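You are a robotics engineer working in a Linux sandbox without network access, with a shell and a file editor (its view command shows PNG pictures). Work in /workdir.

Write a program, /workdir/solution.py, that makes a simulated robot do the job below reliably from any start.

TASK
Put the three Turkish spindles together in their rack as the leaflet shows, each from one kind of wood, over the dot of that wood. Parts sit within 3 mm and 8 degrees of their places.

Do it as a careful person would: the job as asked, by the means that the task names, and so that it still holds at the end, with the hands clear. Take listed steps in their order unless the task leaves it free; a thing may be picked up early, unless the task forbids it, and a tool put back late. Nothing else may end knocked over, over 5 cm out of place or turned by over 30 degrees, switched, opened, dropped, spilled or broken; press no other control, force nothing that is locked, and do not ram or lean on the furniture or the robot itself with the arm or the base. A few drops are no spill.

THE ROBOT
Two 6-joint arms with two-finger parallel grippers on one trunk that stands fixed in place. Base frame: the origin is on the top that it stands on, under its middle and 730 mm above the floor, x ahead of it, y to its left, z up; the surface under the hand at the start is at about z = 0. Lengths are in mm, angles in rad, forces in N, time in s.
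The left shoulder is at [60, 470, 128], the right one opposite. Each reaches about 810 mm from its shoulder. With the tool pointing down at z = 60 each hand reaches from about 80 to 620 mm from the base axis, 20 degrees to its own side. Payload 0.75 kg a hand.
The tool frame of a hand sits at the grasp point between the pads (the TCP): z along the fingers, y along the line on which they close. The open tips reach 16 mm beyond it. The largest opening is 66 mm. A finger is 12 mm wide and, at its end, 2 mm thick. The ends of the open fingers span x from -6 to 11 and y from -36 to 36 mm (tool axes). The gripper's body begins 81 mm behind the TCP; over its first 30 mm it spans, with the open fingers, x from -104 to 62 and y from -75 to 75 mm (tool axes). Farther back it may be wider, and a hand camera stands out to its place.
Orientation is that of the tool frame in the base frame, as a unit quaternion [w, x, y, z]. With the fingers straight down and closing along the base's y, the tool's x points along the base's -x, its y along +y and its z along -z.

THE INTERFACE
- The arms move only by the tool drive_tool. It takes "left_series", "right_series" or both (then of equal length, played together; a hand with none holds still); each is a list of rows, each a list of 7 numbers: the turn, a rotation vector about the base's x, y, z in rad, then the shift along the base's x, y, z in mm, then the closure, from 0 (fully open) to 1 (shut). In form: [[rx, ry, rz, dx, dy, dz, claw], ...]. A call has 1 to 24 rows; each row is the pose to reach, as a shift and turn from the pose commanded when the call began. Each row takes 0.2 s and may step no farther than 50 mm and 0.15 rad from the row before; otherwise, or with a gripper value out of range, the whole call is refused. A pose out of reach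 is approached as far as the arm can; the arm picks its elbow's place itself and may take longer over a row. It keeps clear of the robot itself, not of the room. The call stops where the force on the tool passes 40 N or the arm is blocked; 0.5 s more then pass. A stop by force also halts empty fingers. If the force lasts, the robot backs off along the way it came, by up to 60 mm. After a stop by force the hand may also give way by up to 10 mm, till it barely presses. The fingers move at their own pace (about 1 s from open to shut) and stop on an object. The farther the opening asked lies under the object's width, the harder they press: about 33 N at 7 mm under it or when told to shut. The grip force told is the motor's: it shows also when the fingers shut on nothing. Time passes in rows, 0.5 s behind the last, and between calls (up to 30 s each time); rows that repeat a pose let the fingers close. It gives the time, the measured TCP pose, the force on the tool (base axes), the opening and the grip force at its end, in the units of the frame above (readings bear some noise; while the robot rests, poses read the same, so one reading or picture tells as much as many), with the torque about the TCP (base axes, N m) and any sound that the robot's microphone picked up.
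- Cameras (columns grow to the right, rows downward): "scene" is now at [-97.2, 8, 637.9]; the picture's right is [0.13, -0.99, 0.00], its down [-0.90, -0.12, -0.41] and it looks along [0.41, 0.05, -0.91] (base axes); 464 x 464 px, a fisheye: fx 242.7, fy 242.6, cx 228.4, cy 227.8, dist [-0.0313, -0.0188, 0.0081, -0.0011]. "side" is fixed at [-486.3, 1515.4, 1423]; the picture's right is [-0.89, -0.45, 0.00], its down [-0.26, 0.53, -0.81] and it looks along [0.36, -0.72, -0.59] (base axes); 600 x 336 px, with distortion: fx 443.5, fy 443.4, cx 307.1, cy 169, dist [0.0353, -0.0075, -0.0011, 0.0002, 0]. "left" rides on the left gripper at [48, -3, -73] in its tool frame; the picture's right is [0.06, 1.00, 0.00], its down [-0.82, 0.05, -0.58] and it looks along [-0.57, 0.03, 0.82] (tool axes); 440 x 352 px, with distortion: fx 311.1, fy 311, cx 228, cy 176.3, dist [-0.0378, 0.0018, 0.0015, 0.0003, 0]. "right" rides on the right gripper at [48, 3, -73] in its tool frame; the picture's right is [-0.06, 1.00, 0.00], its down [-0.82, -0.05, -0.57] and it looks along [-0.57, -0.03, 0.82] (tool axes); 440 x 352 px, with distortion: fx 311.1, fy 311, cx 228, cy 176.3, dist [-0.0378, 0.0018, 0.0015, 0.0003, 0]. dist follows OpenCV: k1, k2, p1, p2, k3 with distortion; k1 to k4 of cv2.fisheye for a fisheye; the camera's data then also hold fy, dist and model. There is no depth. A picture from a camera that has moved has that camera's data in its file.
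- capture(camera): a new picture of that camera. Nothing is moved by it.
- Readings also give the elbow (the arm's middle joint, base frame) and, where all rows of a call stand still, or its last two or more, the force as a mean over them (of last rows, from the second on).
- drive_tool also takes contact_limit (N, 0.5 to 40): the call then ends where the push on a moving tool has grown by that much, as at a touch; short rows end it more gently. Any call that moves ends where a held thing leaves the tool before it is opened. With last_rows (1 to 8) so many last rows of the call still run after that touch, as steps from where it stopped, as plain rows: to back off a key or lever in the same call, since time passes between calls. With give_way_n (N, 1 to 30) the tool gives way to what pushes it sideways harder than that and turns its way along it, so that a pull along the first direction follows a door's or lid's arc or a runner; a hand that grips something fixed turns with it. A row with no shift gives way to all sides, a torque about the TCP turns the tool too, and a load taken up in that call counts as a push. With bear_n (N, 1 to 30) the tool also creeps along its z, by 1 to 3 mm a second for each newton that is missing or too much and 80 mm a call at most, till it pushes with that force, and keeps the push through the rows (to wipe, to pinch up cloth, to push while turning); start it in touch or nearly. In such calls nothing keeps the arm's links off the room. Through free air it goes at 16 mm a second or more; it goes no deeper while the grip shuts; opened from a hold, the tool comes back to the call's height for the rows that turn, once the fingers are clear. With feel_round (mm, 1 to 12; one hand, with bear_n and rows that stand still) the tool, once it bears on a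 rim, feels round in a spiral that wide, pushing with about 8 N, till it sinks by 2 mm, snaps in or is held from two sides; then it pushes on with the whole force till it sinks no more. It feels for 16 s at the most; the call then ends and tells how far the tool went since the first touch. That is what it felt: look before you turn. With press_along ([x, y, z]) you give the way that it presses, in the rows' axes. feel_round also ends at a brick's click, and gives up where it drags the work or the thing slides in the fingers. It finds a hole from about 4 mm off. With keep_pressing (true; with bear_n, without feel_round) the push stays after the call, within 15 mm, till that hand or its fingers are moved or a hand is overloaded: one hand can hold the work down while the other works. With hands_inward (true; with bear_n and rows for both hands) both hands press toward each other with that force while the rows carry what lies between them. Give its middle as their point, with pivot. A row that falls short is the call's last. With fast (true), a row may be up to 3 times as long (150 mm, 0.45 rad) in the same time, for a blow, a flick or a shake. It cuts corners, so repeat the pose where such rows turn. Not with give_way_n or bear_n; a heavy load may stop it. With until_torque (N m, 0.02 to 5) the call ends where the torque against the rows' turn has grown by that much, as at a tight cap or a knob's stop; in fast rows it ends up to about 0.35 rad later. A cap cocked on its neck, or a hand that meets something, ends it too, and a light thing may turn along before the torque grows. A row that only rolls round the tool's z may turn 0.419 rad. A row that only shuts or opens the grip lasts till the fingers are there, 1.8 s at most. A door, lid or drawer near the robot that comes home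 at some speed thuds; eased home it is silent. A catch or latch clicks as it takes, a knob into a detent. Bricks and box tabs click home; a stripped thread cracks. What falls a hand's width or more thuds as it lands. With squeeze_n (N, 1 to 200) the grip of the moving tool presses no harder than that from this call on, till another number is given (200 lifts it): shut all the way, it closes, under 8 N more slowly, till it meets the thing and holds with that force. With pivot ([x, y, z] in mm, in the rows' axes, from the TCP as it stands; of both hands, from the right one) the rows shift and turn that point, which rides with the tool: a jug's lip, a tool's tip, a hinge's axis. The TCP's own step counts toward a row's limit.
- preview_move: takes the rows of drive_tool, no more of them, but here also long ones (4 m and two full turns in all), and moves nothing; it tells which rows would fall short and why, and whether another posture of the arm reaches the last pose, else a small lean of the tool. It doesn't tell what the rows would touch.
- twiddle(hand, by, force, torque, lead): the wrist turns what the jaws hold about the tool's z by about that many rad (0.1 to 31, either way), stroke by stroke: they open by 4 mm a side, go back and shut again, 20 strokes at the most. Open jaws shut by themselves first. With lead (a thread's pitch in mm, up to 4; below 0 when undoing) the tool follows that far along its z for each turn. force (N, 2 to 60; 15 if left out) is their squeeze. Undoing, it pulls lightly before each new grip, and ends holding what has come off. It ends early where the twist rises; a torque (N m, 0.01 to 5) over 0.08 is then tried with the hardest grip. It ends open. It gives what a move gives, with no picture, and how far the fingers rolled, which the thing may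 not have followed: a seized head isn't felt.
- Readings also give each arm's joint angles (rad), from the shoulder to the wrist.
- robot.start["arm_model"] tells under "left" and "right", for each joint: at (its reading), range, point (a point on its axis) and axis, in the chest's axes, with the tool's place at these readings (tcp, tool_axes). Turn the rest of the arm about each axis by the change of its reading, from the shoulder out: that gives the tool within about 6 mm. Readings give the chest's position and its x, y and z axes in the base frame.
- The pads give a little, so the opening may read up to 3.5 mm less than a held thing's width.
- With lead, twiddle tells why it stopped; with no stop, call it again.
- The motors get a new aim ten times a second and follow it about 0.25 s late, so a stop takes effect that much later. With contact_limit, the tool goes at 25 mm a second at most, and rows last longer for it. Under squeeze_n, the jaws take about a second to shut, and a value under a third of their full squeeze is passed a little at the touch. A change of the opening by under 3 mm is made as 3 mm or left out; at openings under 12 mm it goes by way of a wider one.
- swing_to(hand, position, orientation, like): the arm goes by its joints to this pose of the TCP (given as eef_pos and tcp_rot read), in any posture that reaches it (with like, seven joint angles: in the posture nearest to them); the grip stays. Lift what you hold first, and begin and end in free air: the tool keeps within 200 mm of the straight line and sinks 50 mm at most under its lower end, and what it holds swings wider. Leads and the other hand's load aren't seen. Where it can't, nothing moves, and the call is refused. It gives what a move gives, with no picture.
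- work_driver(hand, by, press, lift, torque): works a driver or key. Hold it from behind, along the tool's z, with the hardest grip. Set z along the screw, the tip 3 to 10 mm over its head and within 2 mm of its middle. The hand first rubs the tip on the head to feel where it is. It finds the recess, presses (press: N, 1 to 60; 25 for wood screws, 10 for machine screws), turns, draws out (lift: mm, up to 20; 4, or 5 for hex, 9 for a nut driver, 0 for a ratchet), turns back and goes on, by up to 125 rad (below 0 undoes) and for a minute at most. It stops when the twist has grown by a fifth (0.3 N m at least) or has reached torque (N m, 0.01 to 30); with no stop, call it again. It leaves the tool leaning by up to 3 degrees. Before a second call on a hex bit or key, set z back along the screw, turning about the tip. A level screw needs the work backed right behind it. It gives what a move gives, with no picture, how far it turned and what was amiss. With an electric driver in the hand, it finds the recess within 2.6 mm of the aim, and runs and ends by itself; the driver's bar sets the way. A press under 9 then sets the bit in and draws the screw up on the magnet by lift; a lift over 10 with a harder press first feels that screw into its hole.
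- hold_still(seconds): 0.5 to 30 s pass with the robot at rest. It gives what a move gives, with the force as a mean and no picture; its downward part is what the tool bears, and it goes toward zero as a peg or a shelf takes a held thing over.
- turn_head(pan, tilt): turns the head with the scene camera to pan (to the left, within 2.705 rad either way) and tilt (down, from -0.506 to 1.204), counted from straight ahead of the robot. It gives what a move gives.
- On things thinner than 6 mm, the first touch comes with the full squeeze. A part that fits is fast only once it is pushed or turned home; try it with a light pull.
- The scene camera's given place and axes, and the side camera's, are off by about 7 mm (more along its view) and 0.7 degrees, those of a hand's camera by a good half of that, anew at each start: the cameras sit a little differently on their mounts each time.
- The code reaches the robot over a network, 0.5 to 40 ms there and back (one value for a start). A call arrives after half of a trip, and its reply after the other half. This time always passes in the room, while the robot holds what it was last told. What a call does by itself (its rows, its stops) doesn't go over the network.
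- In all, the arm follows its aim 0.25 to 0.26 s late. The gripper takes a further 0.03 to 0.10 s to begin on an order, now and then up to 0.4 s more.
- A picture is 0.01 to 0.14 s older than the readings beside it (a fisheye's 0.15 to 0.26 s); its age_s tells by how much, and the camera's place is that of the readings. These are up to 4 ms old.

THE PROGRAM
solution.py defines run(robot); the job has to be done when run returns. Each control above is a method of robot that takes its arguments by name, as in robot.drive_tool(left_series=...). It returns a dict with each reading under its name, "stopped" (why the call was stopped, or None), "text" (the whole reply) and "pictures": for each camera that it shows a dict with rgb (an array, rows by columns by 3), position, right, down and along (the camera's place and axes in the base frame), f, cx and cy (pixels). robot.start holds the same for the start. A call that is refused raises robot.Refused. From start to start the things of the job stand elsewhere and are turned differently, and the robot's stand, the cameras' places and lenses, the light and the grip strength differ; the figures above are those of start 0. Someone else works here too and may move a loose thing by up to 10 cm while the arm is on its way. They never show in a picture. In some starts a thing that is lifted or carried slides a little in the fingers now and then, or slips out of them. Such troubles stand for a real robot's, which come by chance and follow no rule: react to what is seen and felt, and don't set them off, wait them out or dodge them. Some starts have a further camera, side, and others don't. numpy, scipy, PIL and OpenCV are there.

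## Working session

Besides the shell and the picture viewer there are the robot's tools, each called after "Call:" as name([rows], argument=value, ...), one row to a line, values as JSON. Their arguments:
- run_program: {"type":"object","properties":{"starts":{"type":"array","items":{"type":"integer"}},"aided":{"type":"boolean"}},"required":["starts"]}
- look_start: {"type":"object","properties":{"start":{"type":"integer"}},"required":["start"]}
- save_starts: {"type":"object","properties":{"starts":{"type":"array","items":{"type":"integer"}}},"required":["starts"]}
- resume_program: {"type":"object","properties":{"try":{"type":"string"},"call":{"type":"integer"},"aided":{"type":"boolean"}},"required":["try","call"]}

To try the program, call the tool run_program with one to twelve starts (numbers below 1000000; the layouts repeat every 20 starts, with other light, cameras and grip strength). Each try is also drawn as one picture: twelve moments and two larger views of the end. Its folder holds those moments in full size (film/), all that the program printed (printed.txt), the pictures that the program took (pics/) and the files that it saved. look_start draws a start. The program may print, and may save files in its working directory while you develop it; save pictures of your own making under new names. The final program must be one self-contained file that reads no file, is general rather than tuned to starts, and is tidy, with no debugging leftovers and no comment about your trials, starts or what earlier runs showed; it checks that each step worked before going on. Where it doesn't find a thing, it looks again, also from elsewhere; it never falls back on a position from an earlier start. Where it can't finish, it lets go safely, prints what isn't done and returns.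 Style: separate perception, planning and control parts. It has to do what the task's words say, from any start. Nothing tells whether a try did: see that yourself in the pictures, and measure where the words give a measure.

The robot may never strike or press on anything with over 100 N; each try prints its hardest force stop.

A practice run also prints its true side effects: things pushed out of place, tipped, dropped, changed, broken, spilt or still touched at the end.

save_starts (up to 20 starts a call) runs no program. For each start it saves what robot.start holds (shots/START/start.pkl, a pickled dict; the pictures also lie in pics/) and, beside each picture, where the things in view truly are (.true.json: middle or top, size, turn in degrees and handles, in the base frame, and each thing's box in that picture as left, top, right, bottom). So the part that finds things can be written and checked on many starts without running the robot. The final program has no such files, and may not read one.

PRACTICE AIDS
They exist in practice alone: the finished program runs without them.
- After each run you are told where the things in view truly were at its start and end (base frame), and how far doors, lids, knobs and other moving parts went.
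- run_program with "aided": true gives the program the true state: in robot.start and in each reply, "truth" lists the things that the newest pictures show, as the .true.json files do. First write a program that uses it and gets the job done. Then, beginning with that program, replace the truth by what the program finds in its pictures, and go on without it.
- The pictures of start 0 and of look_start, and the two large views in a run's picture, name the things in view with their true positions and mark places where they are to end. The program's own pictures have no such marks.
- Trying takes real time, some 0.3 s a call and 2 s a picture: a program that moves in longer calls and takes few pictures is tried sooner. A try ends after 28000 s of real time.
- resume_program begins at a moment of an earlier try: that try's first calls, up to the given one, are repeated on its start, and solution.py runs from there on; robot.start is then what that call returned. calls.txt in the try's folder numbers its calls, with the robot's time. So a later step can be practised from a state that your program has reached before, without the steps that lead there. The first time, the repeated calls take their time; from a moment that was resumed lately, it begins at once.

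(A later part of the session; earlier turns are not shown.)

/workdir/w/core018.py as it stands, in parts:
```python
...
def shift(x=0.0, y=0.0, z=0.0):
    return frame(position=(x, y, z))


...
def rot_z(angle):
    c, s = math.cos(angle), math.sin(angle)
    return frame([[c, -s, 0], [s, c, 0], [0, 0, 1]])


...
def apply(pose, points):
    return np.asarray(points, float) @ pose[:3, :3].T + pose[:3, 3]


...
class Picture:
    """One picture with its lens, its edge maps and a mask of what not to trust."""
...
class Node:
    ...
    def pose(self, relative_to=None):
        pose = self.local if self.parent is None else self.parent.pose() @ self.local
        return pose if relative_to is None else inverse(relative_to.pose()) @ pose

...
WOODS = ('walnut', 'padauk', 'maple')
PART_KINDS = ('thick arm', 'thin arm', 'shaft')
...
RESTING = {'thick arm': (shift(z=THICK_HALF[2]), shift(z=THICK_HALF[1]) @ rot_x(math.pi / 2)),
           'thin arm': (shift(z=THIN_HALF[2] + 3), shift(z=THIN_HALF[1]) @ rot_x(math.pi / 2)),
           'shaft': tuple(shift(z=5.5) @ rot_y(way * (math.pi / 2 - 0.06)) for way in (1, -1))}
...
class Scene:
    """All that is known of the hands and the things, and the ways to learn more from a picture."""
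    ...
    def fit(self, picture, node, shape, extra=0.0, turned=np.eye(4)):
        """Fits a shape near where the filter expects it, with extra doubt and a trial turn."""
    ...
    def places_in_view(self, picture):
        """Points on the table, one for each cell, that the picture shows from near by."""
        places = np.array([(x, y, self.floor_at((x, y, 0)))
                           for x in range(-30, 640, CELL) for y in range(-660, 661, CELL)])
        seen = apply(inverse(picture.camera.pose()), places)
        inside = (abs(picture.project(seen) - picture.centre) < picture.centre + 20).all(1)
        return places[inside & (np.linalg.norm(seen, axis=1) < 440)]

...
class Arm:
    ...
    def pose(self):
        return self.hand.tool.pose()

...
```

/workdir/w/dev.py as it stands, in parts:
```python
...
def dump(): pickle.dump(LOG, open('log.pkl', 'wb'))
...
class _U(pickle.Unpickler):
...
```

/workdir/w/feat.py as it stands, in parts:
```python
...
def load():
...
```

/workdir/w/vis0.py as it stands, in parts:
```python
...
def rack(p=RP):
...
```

```bash
cd /workdir/w; cat src/f_arm.py; cat dev.py main.py drops.py
```

```text
# =============================================================================
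# Control
# =============================================================================

class Arm:
    """Moves one arm by true poses, making up for its joints' sag and friction."""

    def __init__(self, robot, hand):
        self.robot, self.hand, self.side = robot, hand, hand.side
        self.trim = {1: np.zeros(6), -1: np.zeros(6)}
        self.claw = 0.0
        self.load = self.grasp = None
        self.tries = 0
        self.way_back = []
        self._read(robot.start)
        self.command = tool_pose(self.side, self.q)

    @property
    def q(self):
        return self.hand.joints.readings

    def pose(self):
        return self.hand.tool.pose()

    def _read(self, reply):
        w, x, y, z = reply[f'{self.side}_tcp_rot']
        pose = frame(Rotation.from_quat([x, y, z, w]).as_matrix(), reply[f'{self.side}_eef_pos'])
        coarse = np.delete(reply[f'{self.side}_joint angles'], 2)
        fine = (q for q in joint_solutions(self.side, pose) if abs(q - coarse).max() < 0.02)
        self.hand.moved_to(next(fine, coarse))
        self.hand.opening, self.time = reply[f'{self.side}_width'], reply['time_s']

    def _lag(self, q, directions):
        """How far the joints rest from their command after moving these ways (0: relaxed)."""
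        elbow = UPPER_ARM * math.sin(q[1] + ELBOW_BEND)
        load = abs(10 * elbow + 12 * (elbow + FOREARM * math.sin(q[1] + q[2]))) / 1000
        rising = np.array([-3, 3, -1.5, -2.5, -4, -4]) / 1000 + self.trim[1]
        falling = np.array([3, 9 + 4.6 * load, 15, 3.5, 5, 4]) / 1000 + self.trim[-1]
        return (rising + falling) / 2 + directions * (rising - falling) / 2

    def _drive(self, commands):
        """Plays joint commands, one for each row."""
        poses = []
        for q in commands:
            last, pose = poses[-1] if poses else self.command, tool_pose(self.side, q)
            distance, angle = gap(last, pose)
            count = math.ceil(max(distance / 48, angle / 0.14, 1))
            poses += [blend(last, pose, (k + 1) / count) for k in range(count)]
        for first in range(0, len(poses), 24):
            origin, batch = self.command, poses[first:first + 24]
            rows = [[*untwist(pose @ inverse(origin))[:3].tolist(),
                     *(pose[:3, 3] - origin[:3, 3]).tolist(), self.claw] for pose in batch]
            reply = self.robot.drive_tool(**{f'{self.side}_series': rows})
            self._read(reply)
            self.command = batch[-1]
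            if reply['stopped'] or 'out of reach' in reply['text']:
                self.command = tool_pose(self.side, self.q)
                raise Trouble(f'the {self.side} arm was stopped: '
                              f'{reply["stopped"] or "out of reach"}')

    def swing(self, goal):
        """Goes to a posture straight by the joints, in legs that the tool's path barely bends in."""
        start, middle = self.q, (self.q + goal) / 2
        first, midway, last = (tool_pose(self.side, q)[:3, 3] for q in (start, middle, goal))
        straight = (midway[2] > min(first[2], last[2]) - 25
                    and np.linalg.norm(midway - (first + last) / 2) < 150)
        if not (straight and self._swing_leg(goal)):
            if abs(goal - start).max() < 0.3:
                raise Trouble(f'the {self.side} arm finds no way')
            self.swing(middle)
            self.swing(goal)

    def _swing_leg(self, goal):
        command = goal - self._lag(goal, np.sign(goal - self.q))
        pose = tool_pose(self.side, command)
        x, y, z, w = Rotation.from_matrix(pose[:3, :3]).as_quat().tolist()
        try:
            reply = self.robot.swing_to(hand=self.side, position=pose[:3, 3].tolist(),
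                                        orientation=[w, x, y, z],
                                        like=np.insert(command, 2, 0).tolist())
        except self.robot.Refused:
            return False
        self._read(reply)
        self.command = pose
        if reply['stopped']:
            self.command = tool_pose(self.side, self.q)
            raise Trouble(f'the {self.side} arm was stopped: {reply["stopped"]}')
        if abs(self.q - goal).max() > 0.3:
            raise Trouble(f'the {self.side} arm did not arrive')
        return True

    def glide(self, *targets, pace=8.0, free=True):
        """Moves along straight lines through these poses, at a pace in mm for each row.

        Where the way is free, what the joints fall short by is learned as friction.
        """
        path, start = [self.q], self.pose()
        for target in targets:
            distance, angle = gap(start, target)
            count = math.ceil(max(distance / pace, angle / 0.06, 1))
            for k in range(count):
                q = self.hand.posture_near(blend(start, target, (k + 1) / count), path[-1])
                if q is None or abs(q - path[-1]).max() > 0.5:
                    raise Trouble(f'the {self.side} arm cannot follow a straight line here')
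                path.append(q)
            start = target
        moves = np.diff(path, axis=0)
        directions = np.sign(moves) * (abs(moves) * len(moves) > 0.0004)
        commands = [q - self._lag(q, way) for q, way in zip(path, [directions[0], *directions])]
        self._drive([*commands, *commands[-1:] * 3, path[-1] - self._lag(path[-1], 0)]
                    if free else [*commands, commands[-1]])
        if free:
            miss = (self.q - path[-1]).clip(-0.006, 0.006)
            for way in (1, -1):
                learned = self.trim[way] + 0.5 * miss * (directions[-1] == way)
                self.trim[way] = learned.clip(-0.025, 0.025)

    def settle(self, target, point=FINGERTIP, tolerance=0.3, tries=5):
        """Glides to a pose until a point of the tool is there; returns what it still misses by."""
        for _ in range(tries):
            self.glide(target)
            miss = np.linalg.norm(apply(self.pose(), point) - apply(target, point))
            if miss < tolerance and gap(self.pose(), target)[1] < 0.006:
                break
        return miss

    def relax(self):
        """Takes the push off whatever the hand touches."""
        self._drive([self.q - self._lag(self.q, 0)])

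    def grip(self, opening):
        """Moves the fingers, with the arm relaxed; an opening of 0 grips."""
        self.relax()
        self.claw = 1 - opening / FULL_OPENING
        self._drive([self.q - self._lag(self.q, 0)] * 6)

    def picture(self, masked=True):
        camera = self.hand.camera
        picture = Picture(self.robot.capture(camera=self.side)['pictures'][self.side], camera)
        if masked:
            picture.mask_out([apply(inverse(camera.local), polygon)
                              for polygon in finger_silhouettes(self.hand.opening)])
        return picture



# ---------------- development harness ----------------
import pickle, time, traceback, sys
np.set_printoptions(precision=2, suppress=True, linewidth=200)
WALL = {}; T0 = time.time(); LOG = []; SHOT = [0]; REC = [None]; JOB = [None]
BASE = [0]
def ncall(): return BASE[0] + sum(1 for l in LOG if l[0] not in ('start', 'state'))
def say(*a): print(f'[{ncall()}]', *a)
class Recorder:
    def __init__(self, robot):
        self._r = robot; self.start = robot.start; self.Refused = robot.Refused; self.truth = {}; self.last = robot.start; REC[0] = self
        LOG.append(('start', {}, robot.start)); self._truth(robot.start)
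    def _truth(self, r):
        for t in r.get('truth') or []: self.truth[t['name']] = t
    def __getattr__(self, name):
        def call(**kw):
            t0 = time.time()
            try: r = getattr(self._r, name)(**kw)
            except self.Refused as e:
                LOG.append((name, kw, None)); say('REFUSED', name, e); raise
            LOG.append((name, kw, r)); self._truth(r); WALL[name] = WALL.get(name, 0) + time.time() - t0
            if name != 'capture': self.last = r
            if r.get('stopped'): say('STOPPED', r['stopped'])
            return r
        return call
def overlay(picture, items, label, fname=None):
    im = cv2.resize(picture.rgb[..., ::-1], None, fx=1.5, fy=1.5, interpolation=cv2.INTER_CUBIC)
    for shape, pose, occ in items:
        for u in Outline(picture, shape, pose, occ).pixels: cv2.circle(im, tuple(np.int32(((u + .5) * 1.5 - .5) * 16)), 11, (0, 255, 0), -1, cv2.LINE_AA, 4)
    cv2.putText(im, label, (4, im.shape[0] - 8), 0, 0.55, (0, 255, 255), 1, cv2.LINE_AA)
    cv2.imwrite(fname or f'o{ncall():04d}.jpg', im)
def show(picture, label=''):
    sc = JOB[0].scene
    overlay(picture, [(b.shape, b.pose(picture.camera), sc.occluders(picture, b)) for b in sc.bodies() if b is not sc.stand], label)
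def error(body):
    t = REC[0].truth.get('spindle rack' if body.kind == 'rack' else str(body))
    if not t: return ''
    p = apply(body.pose(), (0, 0, 58.5 if body.kind == 'rack' else 0))
    up = abs(body.pose()[2, :3])
    return 'err %s tilt %.0f/%s' % ((p - t['centre']).round(1), math.degrees(math.acos(min(1, up.max()))), t.get('tilt'))
def dump(): pickle.dump(LOG, open('log.pkl', 'wb'))
def wrap(cls, name, after):
    f = getattr(cls, name)
    def g(self, *a, **k):
        r = f(self, *a, **k); after(self, r, *a, **k); return r
    setattr(cls, name, g)
VERBOSE = True
def _obs(self, fit, picture, body, *d, **k):
    if VERBOSE:
        if fit: say('  obs', body, 'sup %.2f n %.0f step %.1f' % (fit.support, fit.amount, np.linalg.norm(fit.step)), error(body))
        else:
            n = Outline(picture, body.shape, body.pose(picture.camera), self.occluders(picture, body)).weights.sum()
            if n > 10: say('  obs', body, 'FAILED n %.0f' % n)
    show(picture)
wrap(Scene, 'observe', _obs)
def _loc(self, r, picture, body, s):
    say('located', body, body.pose()[:3, 3].round(0), 'up', body.pose()[2, :3].round(2), 'sup %.2f n %.0f' % (s.fit.support, s.fit.amount), error(body))
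wrap(Scene, 'locate', _loc)
wrap(Scene, 'search_parts', lambda self, r, picture, t: show(picture))

class _P(pickle.Pickler):
    def persistent_id(self, o):
        if isinstance(o, Recorder): return ('robot', 0)
        if isinstance(o, Shape):
            for k, v in SHAPES.items():
                if v is o: return ('shape', k)
        if isinstance(o, type) and globals().get(o.__name__) is o and o.__module__ == Job.__module__: return ('class', o.__name__)
class _U(pickle.Unpickler):
    def persistent_load(self, p): return REC[0] if p[0] == 'robot' else SHAPES[p[1]] if p[0] == 'shape' else globals()[p[1]]
def load_snapshot(path): return _U(open(path, 'rb')).load()
_advance = Job.advance
def _adv(self, part):
    _P(open(f's{ncall():04d}.pkl', 'wb')).dump(self); return _advance(self, part)
Job.advance = _adv
def _glide(self, r, *t, **k):
    if not k.get('free', True) and VERBOSE:
        d = untwist(t[-1] @ inverse(self.pose())); say('   push%s miss' % (len(t) if len(t) > 1 else ''), (t[-1][:3, 3] - self.pose()[:3, 3]).round(1), (d[:3] * 1000).round(0), 'F', REC[0].last[self.side + '_ft_force'])
wrap(Arm, 'glide', _glide)
wrap(Arm, 'settle', lambda self, r, *a, **k: VERBOSE and say('   settled %.2f' % r))
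wrap(Arm, 'grip', lambda self, r, o: VERBOSE and say('   grip', o, self.hand.opening))
def _pick(self, r, part, relayed, setbacks): say('PLAN', part, r.side, 'relay' if r.relay else 'direct', 'cost %.2f' % r.cost, r.reach.posture)
wrap(Planner, 'pick', _pick)
def announce(name):
    f = getattr(Job, name)
    def g(self, *a, **k):
        say(name.upper(), *(str(x) if isinstance(x, Body) else x.side for x in a if isinstance(x, (Body, Arm))), 't=%.0f' % REC[0].last['time_s'], 'cpu=%.0f' % time.process_time()); return f(self, *a, **k)
    setattr(Job, name, g)
for n in ('search', 'inspect', 'pick', 'put_in', 'put_down', 'find_rack_again'): announce(n)
def _insp(self, r, part):
    if part.parent is self.scene.rack: say('  misfit', part, '%.2f' % misfit(part.kind, part.pose(), self.planner.seat_pose(part), 0.4))
wrap(Job, 'inspect', _insp)
def _home(self, r, arm, tool): say('  home', arm.load, r, 'beside %.1f short %.1f' % self.planner.off_line(arm.load))
wrap(Job, 'slide_home', _home)
_run = run
_init = Job.__init__
def _i(self, robot): _init(self, robot); JOB[0] = self
Job.__init__ = _i
def run(robot):
    robot = Recorder(robot)
    out = sys.stdout; sys.stdout = open('trace.txt', 'w')
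    try:
        if robot.start['time_s'] > 1:
            path = open('/workdir/w/resume.txt').read().strip(); BASE[0] = int(path[-8:-4])
            job = JOB[0] = load_snapshot(path); job.assemble(); job.check_again(); job.finish()
        else:
            _run(robot)
    except Exception: traceback.print_exc(file=sys.stdout)
    print('END', ncall(), 't=%.0f' % robot.last['time_s'], 'cpu %.0f' % time.process_time(), 'wall %.0f' % (time.time() - T0), {k: round(v) for k, v in WALL.items()})
    sys.stdout.close(); sys.stdout = out
    print(''.join(l for l in open('trace.txt') if not l.startswith('['))[-700:])
    dump()

# ---------------- dev only: the hand lets go on purpose, to practise the recovery ----------------
DROP = {'rng': None, 'done': set(), 'count': None}
def _drop(arm):
    part = arm.load; DROP['count'] = None
    say('FORCED DROP', part, part.pose()[:3, 3].round(0))
    arm.grip(arm.grasp.width + 8); arm.grip(0)
    raise Trouble('forced drop')
def _due(arm):
    if not arm.load or DROP['count'] is None: return False
    DROP['count'] -= 1
    return DROP['count'] < 0
_take = Scene.take_in_hand
def _t(self, hand, part, across):
    if DROP['rng'] is None: DROP['rng'] = np.random.default_rng(int(abs(sum(REC[0].start['left_eef_pos'])) * 10 + REC[0].start['pictures']['scene']['rgb'].sum() % 9973))
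    rng = DROP['rng']; DROP['count'] = None
    if str(part) not in DROP['done'] and rng.random() < (0.45 if part.kind == 'shaft' else 0.3):
        DROP['count'] = int(rng.choice([0, 0, 1, 1, 2, 2, 3, 4, 5]))
    DROP['done'].add(str(part))
    return _take(self, hand, part, across)
Scene.take_in_hand = _t
_gl = Arm.glide
def _g(self, *targets, **k):
    if _due(self):
        _gl(self, blend(self.pose(), targets[0], DROP['rng'].uniform(0.3, 1)), free=False); _drop(self)
    return _gl(self, *targets, **k)
Arm.glide = _g
_sl = Arm._swing_leg
def _s(self, goal):
    if _due(self):
        _sl(self, self.q + (goal - self.q) * DROP['rng'].uniform(0.1, 1)); _drop(self)
    return _sl(self, goal)
Arm._swing_leg = _s
```

```bash
cd /workdir/w; cat src/g_job.py; cat bench.py off.py
```

```text
# =============================================================================
# The job
# =============================================================================

NOSES = {'thick arm': (0, 0, 0), 'thin arm': (48, 0, 0), 'shaft': (0, 0, SHAFT_TIP)}
STATIONS = {'thick arm': (8, 3, -1),
            'thin arm': (56, 51, 46, 40, 32, 22, 12, 5, 0),
            'shaft': (89, 84, 78, 72, 64, 56, 46, 34, 22, 12, 5, 0)}
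NEAR_ENOUGH = {'thick arm': 1.6, 'thin arm': 0.8, 'shaft': 2.0}
HEAD_AIMS = ((0.0, 0.95), (0.25, 1.05), (-0.25, 0.85))
SECONDS_PER_SPINDLE = 900
TRIES_PER_GRASP = 4


class Job:
    def __init__(self, robot):
        self.robot = robot
        self.scene = Scene()
        self.planner = Planner(self.scene)
        self.arms = {side: Arm(robot, hand) for side, hand in self.scene.hands.items()}
        self.rack_known = False
        self.relayed = set()
        self.setbacks = Counter()
        self.seconds_spent = Counter()

    # ----- moving about -----

    def travel(self, arm, posture):
        for other in self.arms.values():
            if other is not arm:
                self.park(other)
        for q in self.planner.route(arm.hand, posture, arm.load):
            arm.swing(q)

    def park(self, arm):
        pose = shift(260, -440 * MIRROR[arm.side], 300) @ TOOL_DOWN
        posture = joint_solutions(arm.side, pose)[0]
        if abs(arm.q - posture).max() > 0.1:
            for q in self.planner.route(arm.hand, posture, arm.load):
                arm.swing(q)

    def view(self, points, distance, eyes, but=None, arms=None):
        """Takes a free hand to where its camera sees the points; notes that place in the eyes."""
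        arms = arms or [arm for arm in self.arms.values() if not arm.load]
        for farther in (0, 50, 100):
            options = [(cost, arm, q) for arm in arms for cost, q in
                       self.planner.viewpoints(arm.hand, points, distance + farther, but, eyes)]
            if options:
                break
        else:
            return None
        _, arm, posture = min(options, key=lambda option: option[0])
        self.travel(arm, posture)
        if arm.hand.opening < FULL_OPENING - 3:
            arm.grip(FULL_OPENING)
        eyes.append(arm.hand.camera.pose()[:3, 3])
        return arm

    # ----- looking -----

    def overview(self, *furniture):
        """Locates pieces of furniture from the head, with both arms out of the way."""
        for arm in self.arms.values():
            self.park(arm)
        for pan, tilt in HEAD_AIMS:
            self.robot.turn_head(pan=pan, tilt=tilt)
            data = self.robot.capture(camera='scene')['pictures']['scene']
            axes = Rotation.from_matrix(np.c_[data['right'], data['down'], data['along']])
            head = Node(self.scene.belief, None, frame(axes.as_matrix(), data['position']),
                        doubt(0.012, (6, 6, 10)))
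            picture = Picture(data, head)
            furniture = [body for body in furniture
                         if not self.scene.search_furniture(picture, body)]
            if not furniture:
                return
        raise Trouble(f'the {furniture[0]} is not to be seen')

    def get_ready(self):
        self.overview(self.scene.rack, self.scene.board, self.scene.stand)
        for arm in self.arms.values():
            for opening in (46, 26, FULL_OPENING):
                arm.grip(opening)
                self.scene.calibrate(arm.picture(masked=False), arm.hand)
            self.study_rack(arm)

    def study_rack(self, arm):
        """Looks at the rack from several sides, which also tells the arm's errors."""
        rack, eyes = self.scene.rack, []
        for y in (120, 0, 120, 40):
            points = apply(rack.pose(), [(0, -y * MIRROR[arm.side], PLATE_TOP + 1)])
            if self.view(points, 200, eyes, arms=[arm]) and self.scene.observe(arm.picture(), rack):
                self.rack_known = True

    def find_rack_again(self):
        self.overview(self.scene.rack)
        self.study_rack(next(arm for arm in self.arms.values() if not arm.load))
        for part in self.scene.parts:
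            part.inspected = False

    def search(self, near=None):
        """Searches the table for the missing parts, in ever wider rounds and at last afresh."""
        scene, eyes, board = self.scene, [], self.scene.board.pose()

        def grid(xs, far):
            return [apply(board, (x, y, 0)) for x in xs for y in range(-far, far + 1, 150)]

        inner, outer = grid((-85, 85), 375), grid((-190, 0, 160), 450)
        rim = grid((-310, 290), 525)
        if near is None:
            near = apply(board, (0, 900, 0))
            rounds = ((inner, False), (outer, True), (rim, True))
        else:
            rounds = (([near * (1, 1, 0)] * 2, True), (outer + rim, True))
        if any(self.scan(aims, near, eyes, thorough) for aims, thorough in rounds):
            return
        for body in (*scene.parts, *scene.blocks):
            body.located &= body.parent not in (scene.world, *scene.blocks)
        if not any(self.scan(aims, near, eyes, True) for aims in (grid((-130, 110), 375), inner)):
            raise Trouble('a part is not to be seen')

    def scan(self, aims, near, eyes, thorough):
        """Looks at places on the table, from a point outward; tells if all parts are now found.

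        What a thorough scan finds may be faint, so it gets a close look at once.
        """
        patch = np.array([(x, y, 20) for x in (-60, 0, 60) for y in (-60, 0, 60)])
        for aim in sorted(aims, key=lambda aim: np.linalg.norm(aim - near)):
            missing = [part for part in self.scene.parts if not part.located]
            if arm := self.view(aim + patch, 310, eyes):
                self.scene.search_parts(self.look(arm), thorough)
            for part in missing:
                if thorough and part.located:
                    self.attempt(self.inspect, part)
            if all(part.located for part in missing):
                return True
        return False

    def look(self, arm):
        """A picture from a hand, after which its load and the rack are known afresh."""
        scene, rack, part, picture = self.scene, self.scene.rack, arm.load, arm.picture()
        if part:
            self.feel_load(arm)
            part.inspected = bool(
                scene.observe(picture, part, part.grip_doubt(1, 0.04), part.grip_doubt(6, 0.3)))
        if not (scene.observe(picture, rack, rack.level_doubt(1.5, 0.006))
                or scene.expected(picture, rack) < 80
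                or scene.observe(picture, rack, rack.level_doubt(8, 0.04))):
            self.rack_known = False
            raise Trouble('the rack is not where it was')
        return picture

    def feel_load(self, arm):
        part = arm.load
        if arm.hand.opening < arm.grasp.width - 5:
            self.let_go(arm)
            part.located = False
            raise Trouble(f'the {part} slipped from the fingers')

    def follow(self, part, picture, turns=()):
        """Finds a part that is not held again near where it was."""
        doubts = part.rest_doubts()
        if part.parent is self.scene.rack and self.planner.off_line(part)[0] < 2:
            doubts = THREADED_DOUBTS.get(part.kind, doubts)
        return self.scene.observe(picture, part, *doubts, turns=turns, least=0.6,
                                  credit=0.8 if self.is_seated(part) else 0.98)

    def look_at_seat(self, arm):
        """Looks at the held part and at what is in the rack of its spindle."""
        scene, picture = self.scene, self.look(arm)
        for other in scene.racked(arm.load.wood):
            if not scene.observe(picture, other) and scene.expected(picture, other) > 40:
                other.inspected = False

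    def inspect(self, part):
        """Looks at a part closely from two sides; one that fails to show twice counts as lost."""
        may_be_rolled = part.parent is self.scene.world and part.kind != 'shaft'
        eyes, results, turns = [], [], [rot_x(math.pi / 2)] * may_be_rolled
        while results.count(True) < 2:
            arm = self.view(apply(part.pose(), part.shape.core), 190, eyes, but=part)
            if arm is None:
                break
            results.append(bool(self.follow(part, self.look(arm), turns)))
            if results.count(False) == 2 or self.scene.sunk(part) > BOARD_TOP + 4:
                self.scene.lose(part)
                raise Trouble(f'the {part} is not where it was')
        part.inspected = True

    # ----- handling -----

    def come_to(self, arm, tool, posture):
        """Brings the tool to a pose near things, from free air above it."""
        hover, q = self.planner.hover(arm.hand, tool, posture, arm.load)
        self.travel(arm, q)
        arm.way_back = [hover]

    def withdraw(self, arm):
        """Takes the hand out into free air along the way that was noted."""
        way, arm.way_back = arm.way_back, []
        if way:
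            arm.glide(*way, pace=10, free=False)

    def retreat(self, arm, offset):
        """Moves by an offset and then up into free air."""
        clear = shift(*offset) @ arm.pose()
        arm.way_back = [clear, self.planner.hover(arm.hand, clear, arm.q, arm.load)[0]]
        self.withdraw(arm)

    def pick(self, part):
        """Closes in on a part, looking on the way, grips it and lifts it clear."""
        setbacks, part.inspected = self.setbacks[part], False
        self.setbacks[part] += 1
        if setbacks % 4 == 3:
            self.scene.lose(part)
            raise Trouble(f'the {part} may not be where it seems to be')
        pick = self.planner.pick(part, part in self.relayed, setbacks)
        arm, grasp = self.arms[pick.side], pick.grasp
        part.turn(pick.reach.turn)
        planned = part.pose()

        def tool(off):
            return part.pose() @ shift(*grasp.way_off * off) @ grasp.tool

        arm.grip(grasp.opening)
        self.come_to(arm, tool(45), pick.reach.posture)
        for off, tolerance in ((45, 3.0), (20, 1.5), (0, 0.8)):
            arm.settle(tool(off), tolerance=tolerance)
            arm.way_back.insert(0, tool(max(off, 20)))
            if not self.follow(part, self.look(arm)) or misfit(part.kind, part.pose(), planned) > 12:
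                raise Trouble(f'the {part} has been moved')
        if gap(arm.pose(), tool(0))[0] > 1.5:
            arm.settle(tool(0), tolerance=0.8)
        way_out = self.planner.way_out(part)
        arm.grip(0)
        if abs(arm.hand.opening + 1.5 - grasp.width) > 3.5:
            arm.grip(grasp.opening)
            raise Trouble(f'the grip on the {part} failed')
        self.scene.take_in_hand(arm.hand, part, grasp.across)
        self.setbacks[part] = 0
        arm.load, arm.grasp, arm.tries = part, grasp, 0 if pick.relay else TRIES_PER_GRASP
        self.look(arm)
        self.retreat(arm, way_out)
        self.look(arm)

    def let_go(self, arm):
        """Opens the fingers and leaves the part where it is."""
        part, arm.load = arm.load, None
        opening = arm.grasp.as_held(part).opening
        part.put(self.scene.world, part.pose(), doubt(0.05, 3))
        part.inspected = False
        arm.grip(opening)

    def put_down(self, arm):
        """Lays the held part on a free place of the table."""
        part = arm.load
        goal, rest, posture = self.planner.drop_off(arm.hand, part, arm.grasp.as_held(part))

        def tool(height):
            return shift(z=height) @ goal @ inverse(part.local)

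        self.come_to(arm, tool(30), posture)
        self.look(arm)
        arm.settle(tool(6), tolerance=1.5)
        arm.glide(tool(-1.5), pace=3, free=False)
        self.relayed.add(part)
        self.let_go(arm)
        part.put(self.scene.world, rest, part.level_doubt(6 if arm.grasp.rolled else 2, 0.04, 1.5, 0.008))
        self.retreat(arm, goal[:3, :3] @ arm.grasp.way_off * 30)

    def put_in(self, arm):
        """Lines the held part up before its seat, slides it home and lets go."""
        part, planner = arm.load, self.planner
        arm.tries -= 1
        reach = planner.seat_reach(arm.hand, part, arm.grasp.as_held(part))
        if reach is None:
            arm.tries = 0
            return

        def tool(before):
            """The tool's pose that has the part so far before its seat."""
            seat = planner.seat_pose(part) @ reach.turn
            return shift(*-planner.way_in(part)[0] * before) @ seat @ inverse(part.local)

        self.come_to(arm, tool(planner.way_in(part)[1] + 6), reach.posture)
        self.line_up(arm, tool)
        if not self.slide_home(arm, tool):
            for other in self.scene.racked(part.wood):
                other.inspected = False
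            raise Trouble(f'the {part} does not go in')
        way_off = part.pose()[:3, :3] @ arm.grasp.way_off
        self.let_go(arm)
        self.scene.assume_seated(part)
        self.retreat(arm, way_off * 30)

    def line_up(self, arm, tool):
        """Looks and corrects until the held part's nose is right before its opening."""
        part = arm.load
        held, distance = part.local, self.planner.way_in(part)[1]
        for before, tolerance in ((distance + 6, 1.5), (distance, 0.6), (distance, 0.6)):
            self.look_at_seat(arm)
            if misfit(part.kind, part.local, held) > 4 or not part.inspected:
                raise Trouble(f'the {part} has slid in the fingers')
            if self.next_part() is not part:
                raise Trouble(f'the {self.next_part()} seems to be out of its seat')
            nose = apply(part.local, NOSES[part.kind])
            if np.linalg.norm(apply(arm.pose(), nose) - apply(tool(before), nose)) > tolerance:
                arm.settle(tool(before), nose, tolerance)
        arm.way_back.insert(0, tool(distance))

    def slide_home(self, arm, tool):
        """Pushes the held part in, station by station; tells whether it is then seen to be home."""
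        part, planner = arm.load, self.planner
        held, (*stations, last) = part.local, STATIONS[part.kind]
        if not all(self.press(arm, tool(before)) for before in stations):
            return False
        self.press(arm, tool(last))
        lead = 0.0
        for radius in (0.8, 1.5, 2.2):
            self.look_at_seat(arm)
            beside, short = planner.off_line(part)
            if beside > 5:
                return False
            if abs(short) < NEAR_ENOUGH[part.kind] or misfit(part.kind, part.local, held) > 9:
                break
            lead = np.clip(lead + 0.6 * short, -3, 3)
            self.work_round(arm, tool(last - lead), radius * (part.kind != 'thin arm'))
        return True

    def press(self, arm, tool):
        """Moves a short way in touch, in growing circles if the part catches; tells if it went."""
        direction = self.planner.way_in(arm.load)[0]
        for radius in (0, 0.8, 1.5, 2.2):
            self.work_round(arm, tool, radius)
            if direction @ (tool[:3, 3] - arm.pose()[:3, 3]) < 2.5:
                return True
        return False

    def work_round(self, arm, tool, radius):
        direction = self.planner.way_in(arm.load)[0]
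        arm.glide(*circle(tool, direction, radius), tool, pace=3, free=False)
        self.feel_load(arm)

    # ----- the order of work -----

    def is_seated(self, part):
        return (part.parent is self.scene.rack
                and misfit(part.kind, part.pose(), self.planner.seat_pose(part), 0.4) < 2.2)

    def next_of(self, wood):
        """The part to deal with next in one spindle; the last one put in vouches for the others."""
        parts, racked = self.scene.spindle(wood), self.scene.racked(wood)
        if racked and not (racked[-1].inspected and self.is_seated(racked[-1])):
            return racked[-1]
        return next(iter(parts[parts.index(racked[-1]) + 1:] if racked else parts), None)

    def next_part(self):
        woods = (wood for wood in WOODS if self.seconds_spent[wood] < SECONDS_PER_SPINDLE)
        return next(filter(None, map(self.next_of, woods)), None)

    def advance(self, part):
        """Takes the next step toward having a part in its seat."""
        arm = next((arm for arm in self.arms.values() if arm.load), None)
        held = arm is not None and arm.load is part
        if not self.rack_known:
            self.find_rack_again()
        elif held and arm.tries > 0:
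            self.put_in(arm)
        elif held or arm and part.located and part.inspected:
            self.put_down(arm)
        elif not part.located:
            self.search(None if part.parent is None else part.pose()[:3, 3])
        elif not part.inspected:
            self.inspect(part)
        else:
            self.pick(part)

    def attempt(self, step, *arguments):
        """Takes a step and tells whether it worked; after a trouble, both hands get into free air."""
        def works(action, *values):
            try:
                action(*values)
            except (Trouble, self.robot.Refused, np.linalg.LinAlgError) as trouble:
                print(f'Note: {trouble}.')
                return False
            return True

        if works(step, *arguments):
            return True
        for arm in self.arms.values():
            if arm.load:
                works(self.feel_load, arm)
            works(self.withdraw, arm)
        return False

    def clock(self):
        return max(arm.time for arm in self.arms.values())

    def assemble(self):
        while part := self.next_part():
            wood, began = part.wood, self.clock()
            self.attempt(self.advance, part)
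            self.seconds_spent[wood] += max(self.clock() - began, 10)

    def check_again(self):
        """Looks whether later work has left each spindle whole, and takes up what is not done."""
        self.seconds_spent.clear()
        for part in self.scene.parts:
            part.inspected = False
        self.assemble()

    def finish(self):
        """Lays down what is still held, clears the hands and tells what is not done."""
        for arm in self.arms.values():
            for _ in range(3):
                if arm.load:
                    self.attempt(self.put_down, arm)
            self.attempt(self.park, arm)
        for wood in WOODS:
            if part := self.next_of(wood):
                print(f'Not done: the {wood} spindle, from its {part.kind} on.')


def run(robot):
    job = Job(robot)
    if any(job.attempt(job.get_ready) for _ in range(3)):
        job.assemble()
        job.check_again()
    job.finish()
"""bench.py part nparts: finds arms in stored search pictures with all arms unknown; tells why true ones are missed"""
from off import *
import io, off, collections
k,K=int(sys.argv[1]),int(sys.argv[2]); N=int(sys.argv[3]) if len(sys.argv)>3 else 14
_search=Scene.search; FOUND=[]
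def search(self,picture,kind,*a):
    r=_search(self,picture,kind,*a); FOUND.extend(r); return r
Scene.search=search
stat=collections.Counter(); t0=time.process_time(); npic=0
for f in sorted(glob.glob('data/018*.pkl'))[k::K]:
    for o in pickle.load(open(f,'rb'))[:N]:
        sc=off._U(io.BytesIO(o['scene'])).load(); TR=o['truth']; npic+=1
        p=Picture(o['pic'],sc.hands[o['side']].camera); p.mask=np.unpackbits(o['mask'])[:p.mask.size].reshape(p.mask.shape)
        for part in sc.parts:
            if part.kind!='shaft': part.located=False; part.parent=None
        offs=apply(sc.rack.pose(),(0,0,58.5))-TR['spindle rack']['centre']; FOUND.clear(); cam=p.camera.pose()
        want=[]
        for part in sc.parts:
            t=TR.get(str(part))
            if t and part.kind!='shaft':
                P=shift(*(t['centre']+offs))@rot_z(math.radians(t['yaw']+90*(part.kind=='thin arm')))
                pts=apply(inverse(cam)@P,np.vstack([part.shape.core,[(48,0,0),(-48,0,0)]])+(0,0,5))
                if in_sight(p,pts,sc.occluders(p)).all() and np.linalg.norm(pts.mean(0))<420: want.append((part,P))
        sc.search_parts(p,True)
        for part in sc.parts:
            if part.located and part.kind!='shaft' and (str(part) not in TR or np.linalg.norm(part.pose()[:3,3]-offs-TR[str(part)]['centre'])>15):
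                stat['phantom']+=1; print(o['run'],o['call'],'PHANTOM',part,part.pose()[:3,3].round(0))
        for part,P in want:
            near=[s for s in FOUND if s.kind==part.kind and np.linalg.norm((cam@s.fit.pose)[:3,3]-P[:3,3])<15]
            if part.located and near: why='ok' if near[0].fit.support>0.68 else 'ok faint'
            elif not near: why='no sighting'
            else:
                s=near[0]; part.located=False
                why='weak' if not s.fit.beats(0.63,35) else 'colour' if sc.identify(p,s.kind,s.fit.pose) is not part else 'stands_out' if not sc.stands_out(p,s) else 'taken'
            stat[part.kind,why]+=1
            if not why.startswith('ok'): print(o['run'],o['call'],part,why,near and 'sup %.2f n %.0f'%(near[0].fit.support,near[0].fit.amount))
print(sorted(stat.items(),key=str),'cpu/pic %.1f'%((time.process_time()-t0)/npic))
"""offline: from off import *  -> current core + dev harness names; snap(run, n) loads a snapshot"""
import sys, glob
exec(open('/workdir/w/core.py').read()); VERB = False
exec(open('/workdir/w/dev.py').read().split("VERBOSE = True")[0])
_d = open('/workdir/w/dev.py').read(); exec(_d[_d.index('class _P('):_d.index('_advance =')])
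def rundir(run): return glob.glob(f'/workdir/runs/{run}*')[0]
def snap(run, n):
    f = sorted(x for x in glob.glob(rundir(run) + '/s0*.pkl') + glob.glob(rundir(run) + '/s1*.pkl') if int(x[-8:-4]) <= n)[-1]
    JOB[0] = load_snapshot(f); JOB[0].at = int(f[-8:-4]); return JOB[0]
def calls(run):
    L = pickle.load(open(rundir(run) + '/log.pkl', 'rb')); L = [l for l in L if l[0] not in ('start', 'state')]
    base = min(int(x[-8:-4]) for x in glob.glob(rundir(run) + '/s[0-9]*.pkl')) if L[0][0] != 'swing_to' or L[2][0] != 'turn_head' else 0
    return [None] * (base + 1) + L
class Stop(BaseException): pass
class Fake:
    class Refused(Exception): pass
    def __init__(self, C, i, upto): self.C, self.i, self.upto = C, i, upto
    def __getattr__(self, name):
        def call(**kw):
            if self.i >= min(self.upto, len(self.C) - 1): raise Stop()
            self.i += 1; n, k, r = self.C[self.i]
            if n != name: print('DIVERGED at', self.i, n, name); raise Stop()
            if r is None: raise self.Refused()
            return r
        return call
def replay(run, n):
    """the job just before call n+1"""
    job = snap(run, n); job.robot = Fake(calls(run), job.at, n)
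    for a in job.arms.values(): a.robot = job.robot
    try: job.assemble()
    except Stop: pass
    return job
```

```bash
cd /workdir/w; cat > bench2.py <<'EOF'
"""collects features of stands_out for true and false sightings"""
from off import *
import io, off, collections
k,K=int(sys.argv[1]),int(sys.argv[2]); N=int(sys.argv[3]) if len(sys.argv)>3 else 14
_search=Scene.search; FOUND=[]
def search(self,picture,kind,*a):
    r=_search(self,picture,kind,*a); FOUND.extend(r); return r
Scene.search=search
Scene.locate=lambda *a:None
OUT=[]
for f in sorted(glob.glob('data/018*.pkl'))[k::K]:
    for idx,o in enumerate(pickle.load(open(f,'rb'))[:N]):
        sc=off._U(io.BytesIO(o['scene'])).load(); TR=o['truth']
        p=Picture(o['pic'],sc.hands[o['side']].camera); p.mask=np.unpackbits(o['mask'])[:p.mask.size].reshape(p.mask.shape)
        for part in sc.parts:
            if part.kind!='shaft': part.located=False; part.parent=None
        offs=apply(sc.rack.pose(),(0,0,58.5))-TR['spindle rack']['centre']; FOUND.clear(); cam=p.camera.pose()
        places=sc.places_in_view(p)
        for kind in PART_KINDS:
            sc.search(p,kind,[shift(*place) @ rot_z(math.radians(yaw)) @ resting for place in places for resting in RESTING[kind] for yaw in range(0, 180, 10)])
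        for s in FOUND:
            pos=(cam@s.fit.pose)[:3,3]-offs
            d,name=min((np.linalg.norm(pos-t['centre']),n) for n,t in TR.items() if n.split()[0] in WOODS)
            OUT.append(dict(f=f,idx=idx,run=o['run'],call=o['call'],kind=s.kind,guess=s.guess,cov=s.covariance,fit=vars(s.fit),d=d,name=name,pos=pos))
pickle.dump(OUT,open(f'sight{k}.pkl','wb'))
EOF
(timeout 570 python bench2.py 0 2 16 > b0.txt 2>&1 &) ; timeout 570 python bench2.py 1 2 16 > b1.txt 2>&1; sleep 5; cat b0.txt b1.txt; ls -la sight*
```

```text
-rw-r--r-- 1 agent agent 1853036 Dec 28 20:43 sight0.pkl
-rw-r--r-- 1 agent agent 1967662 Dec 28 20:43 sight1.pkl
```

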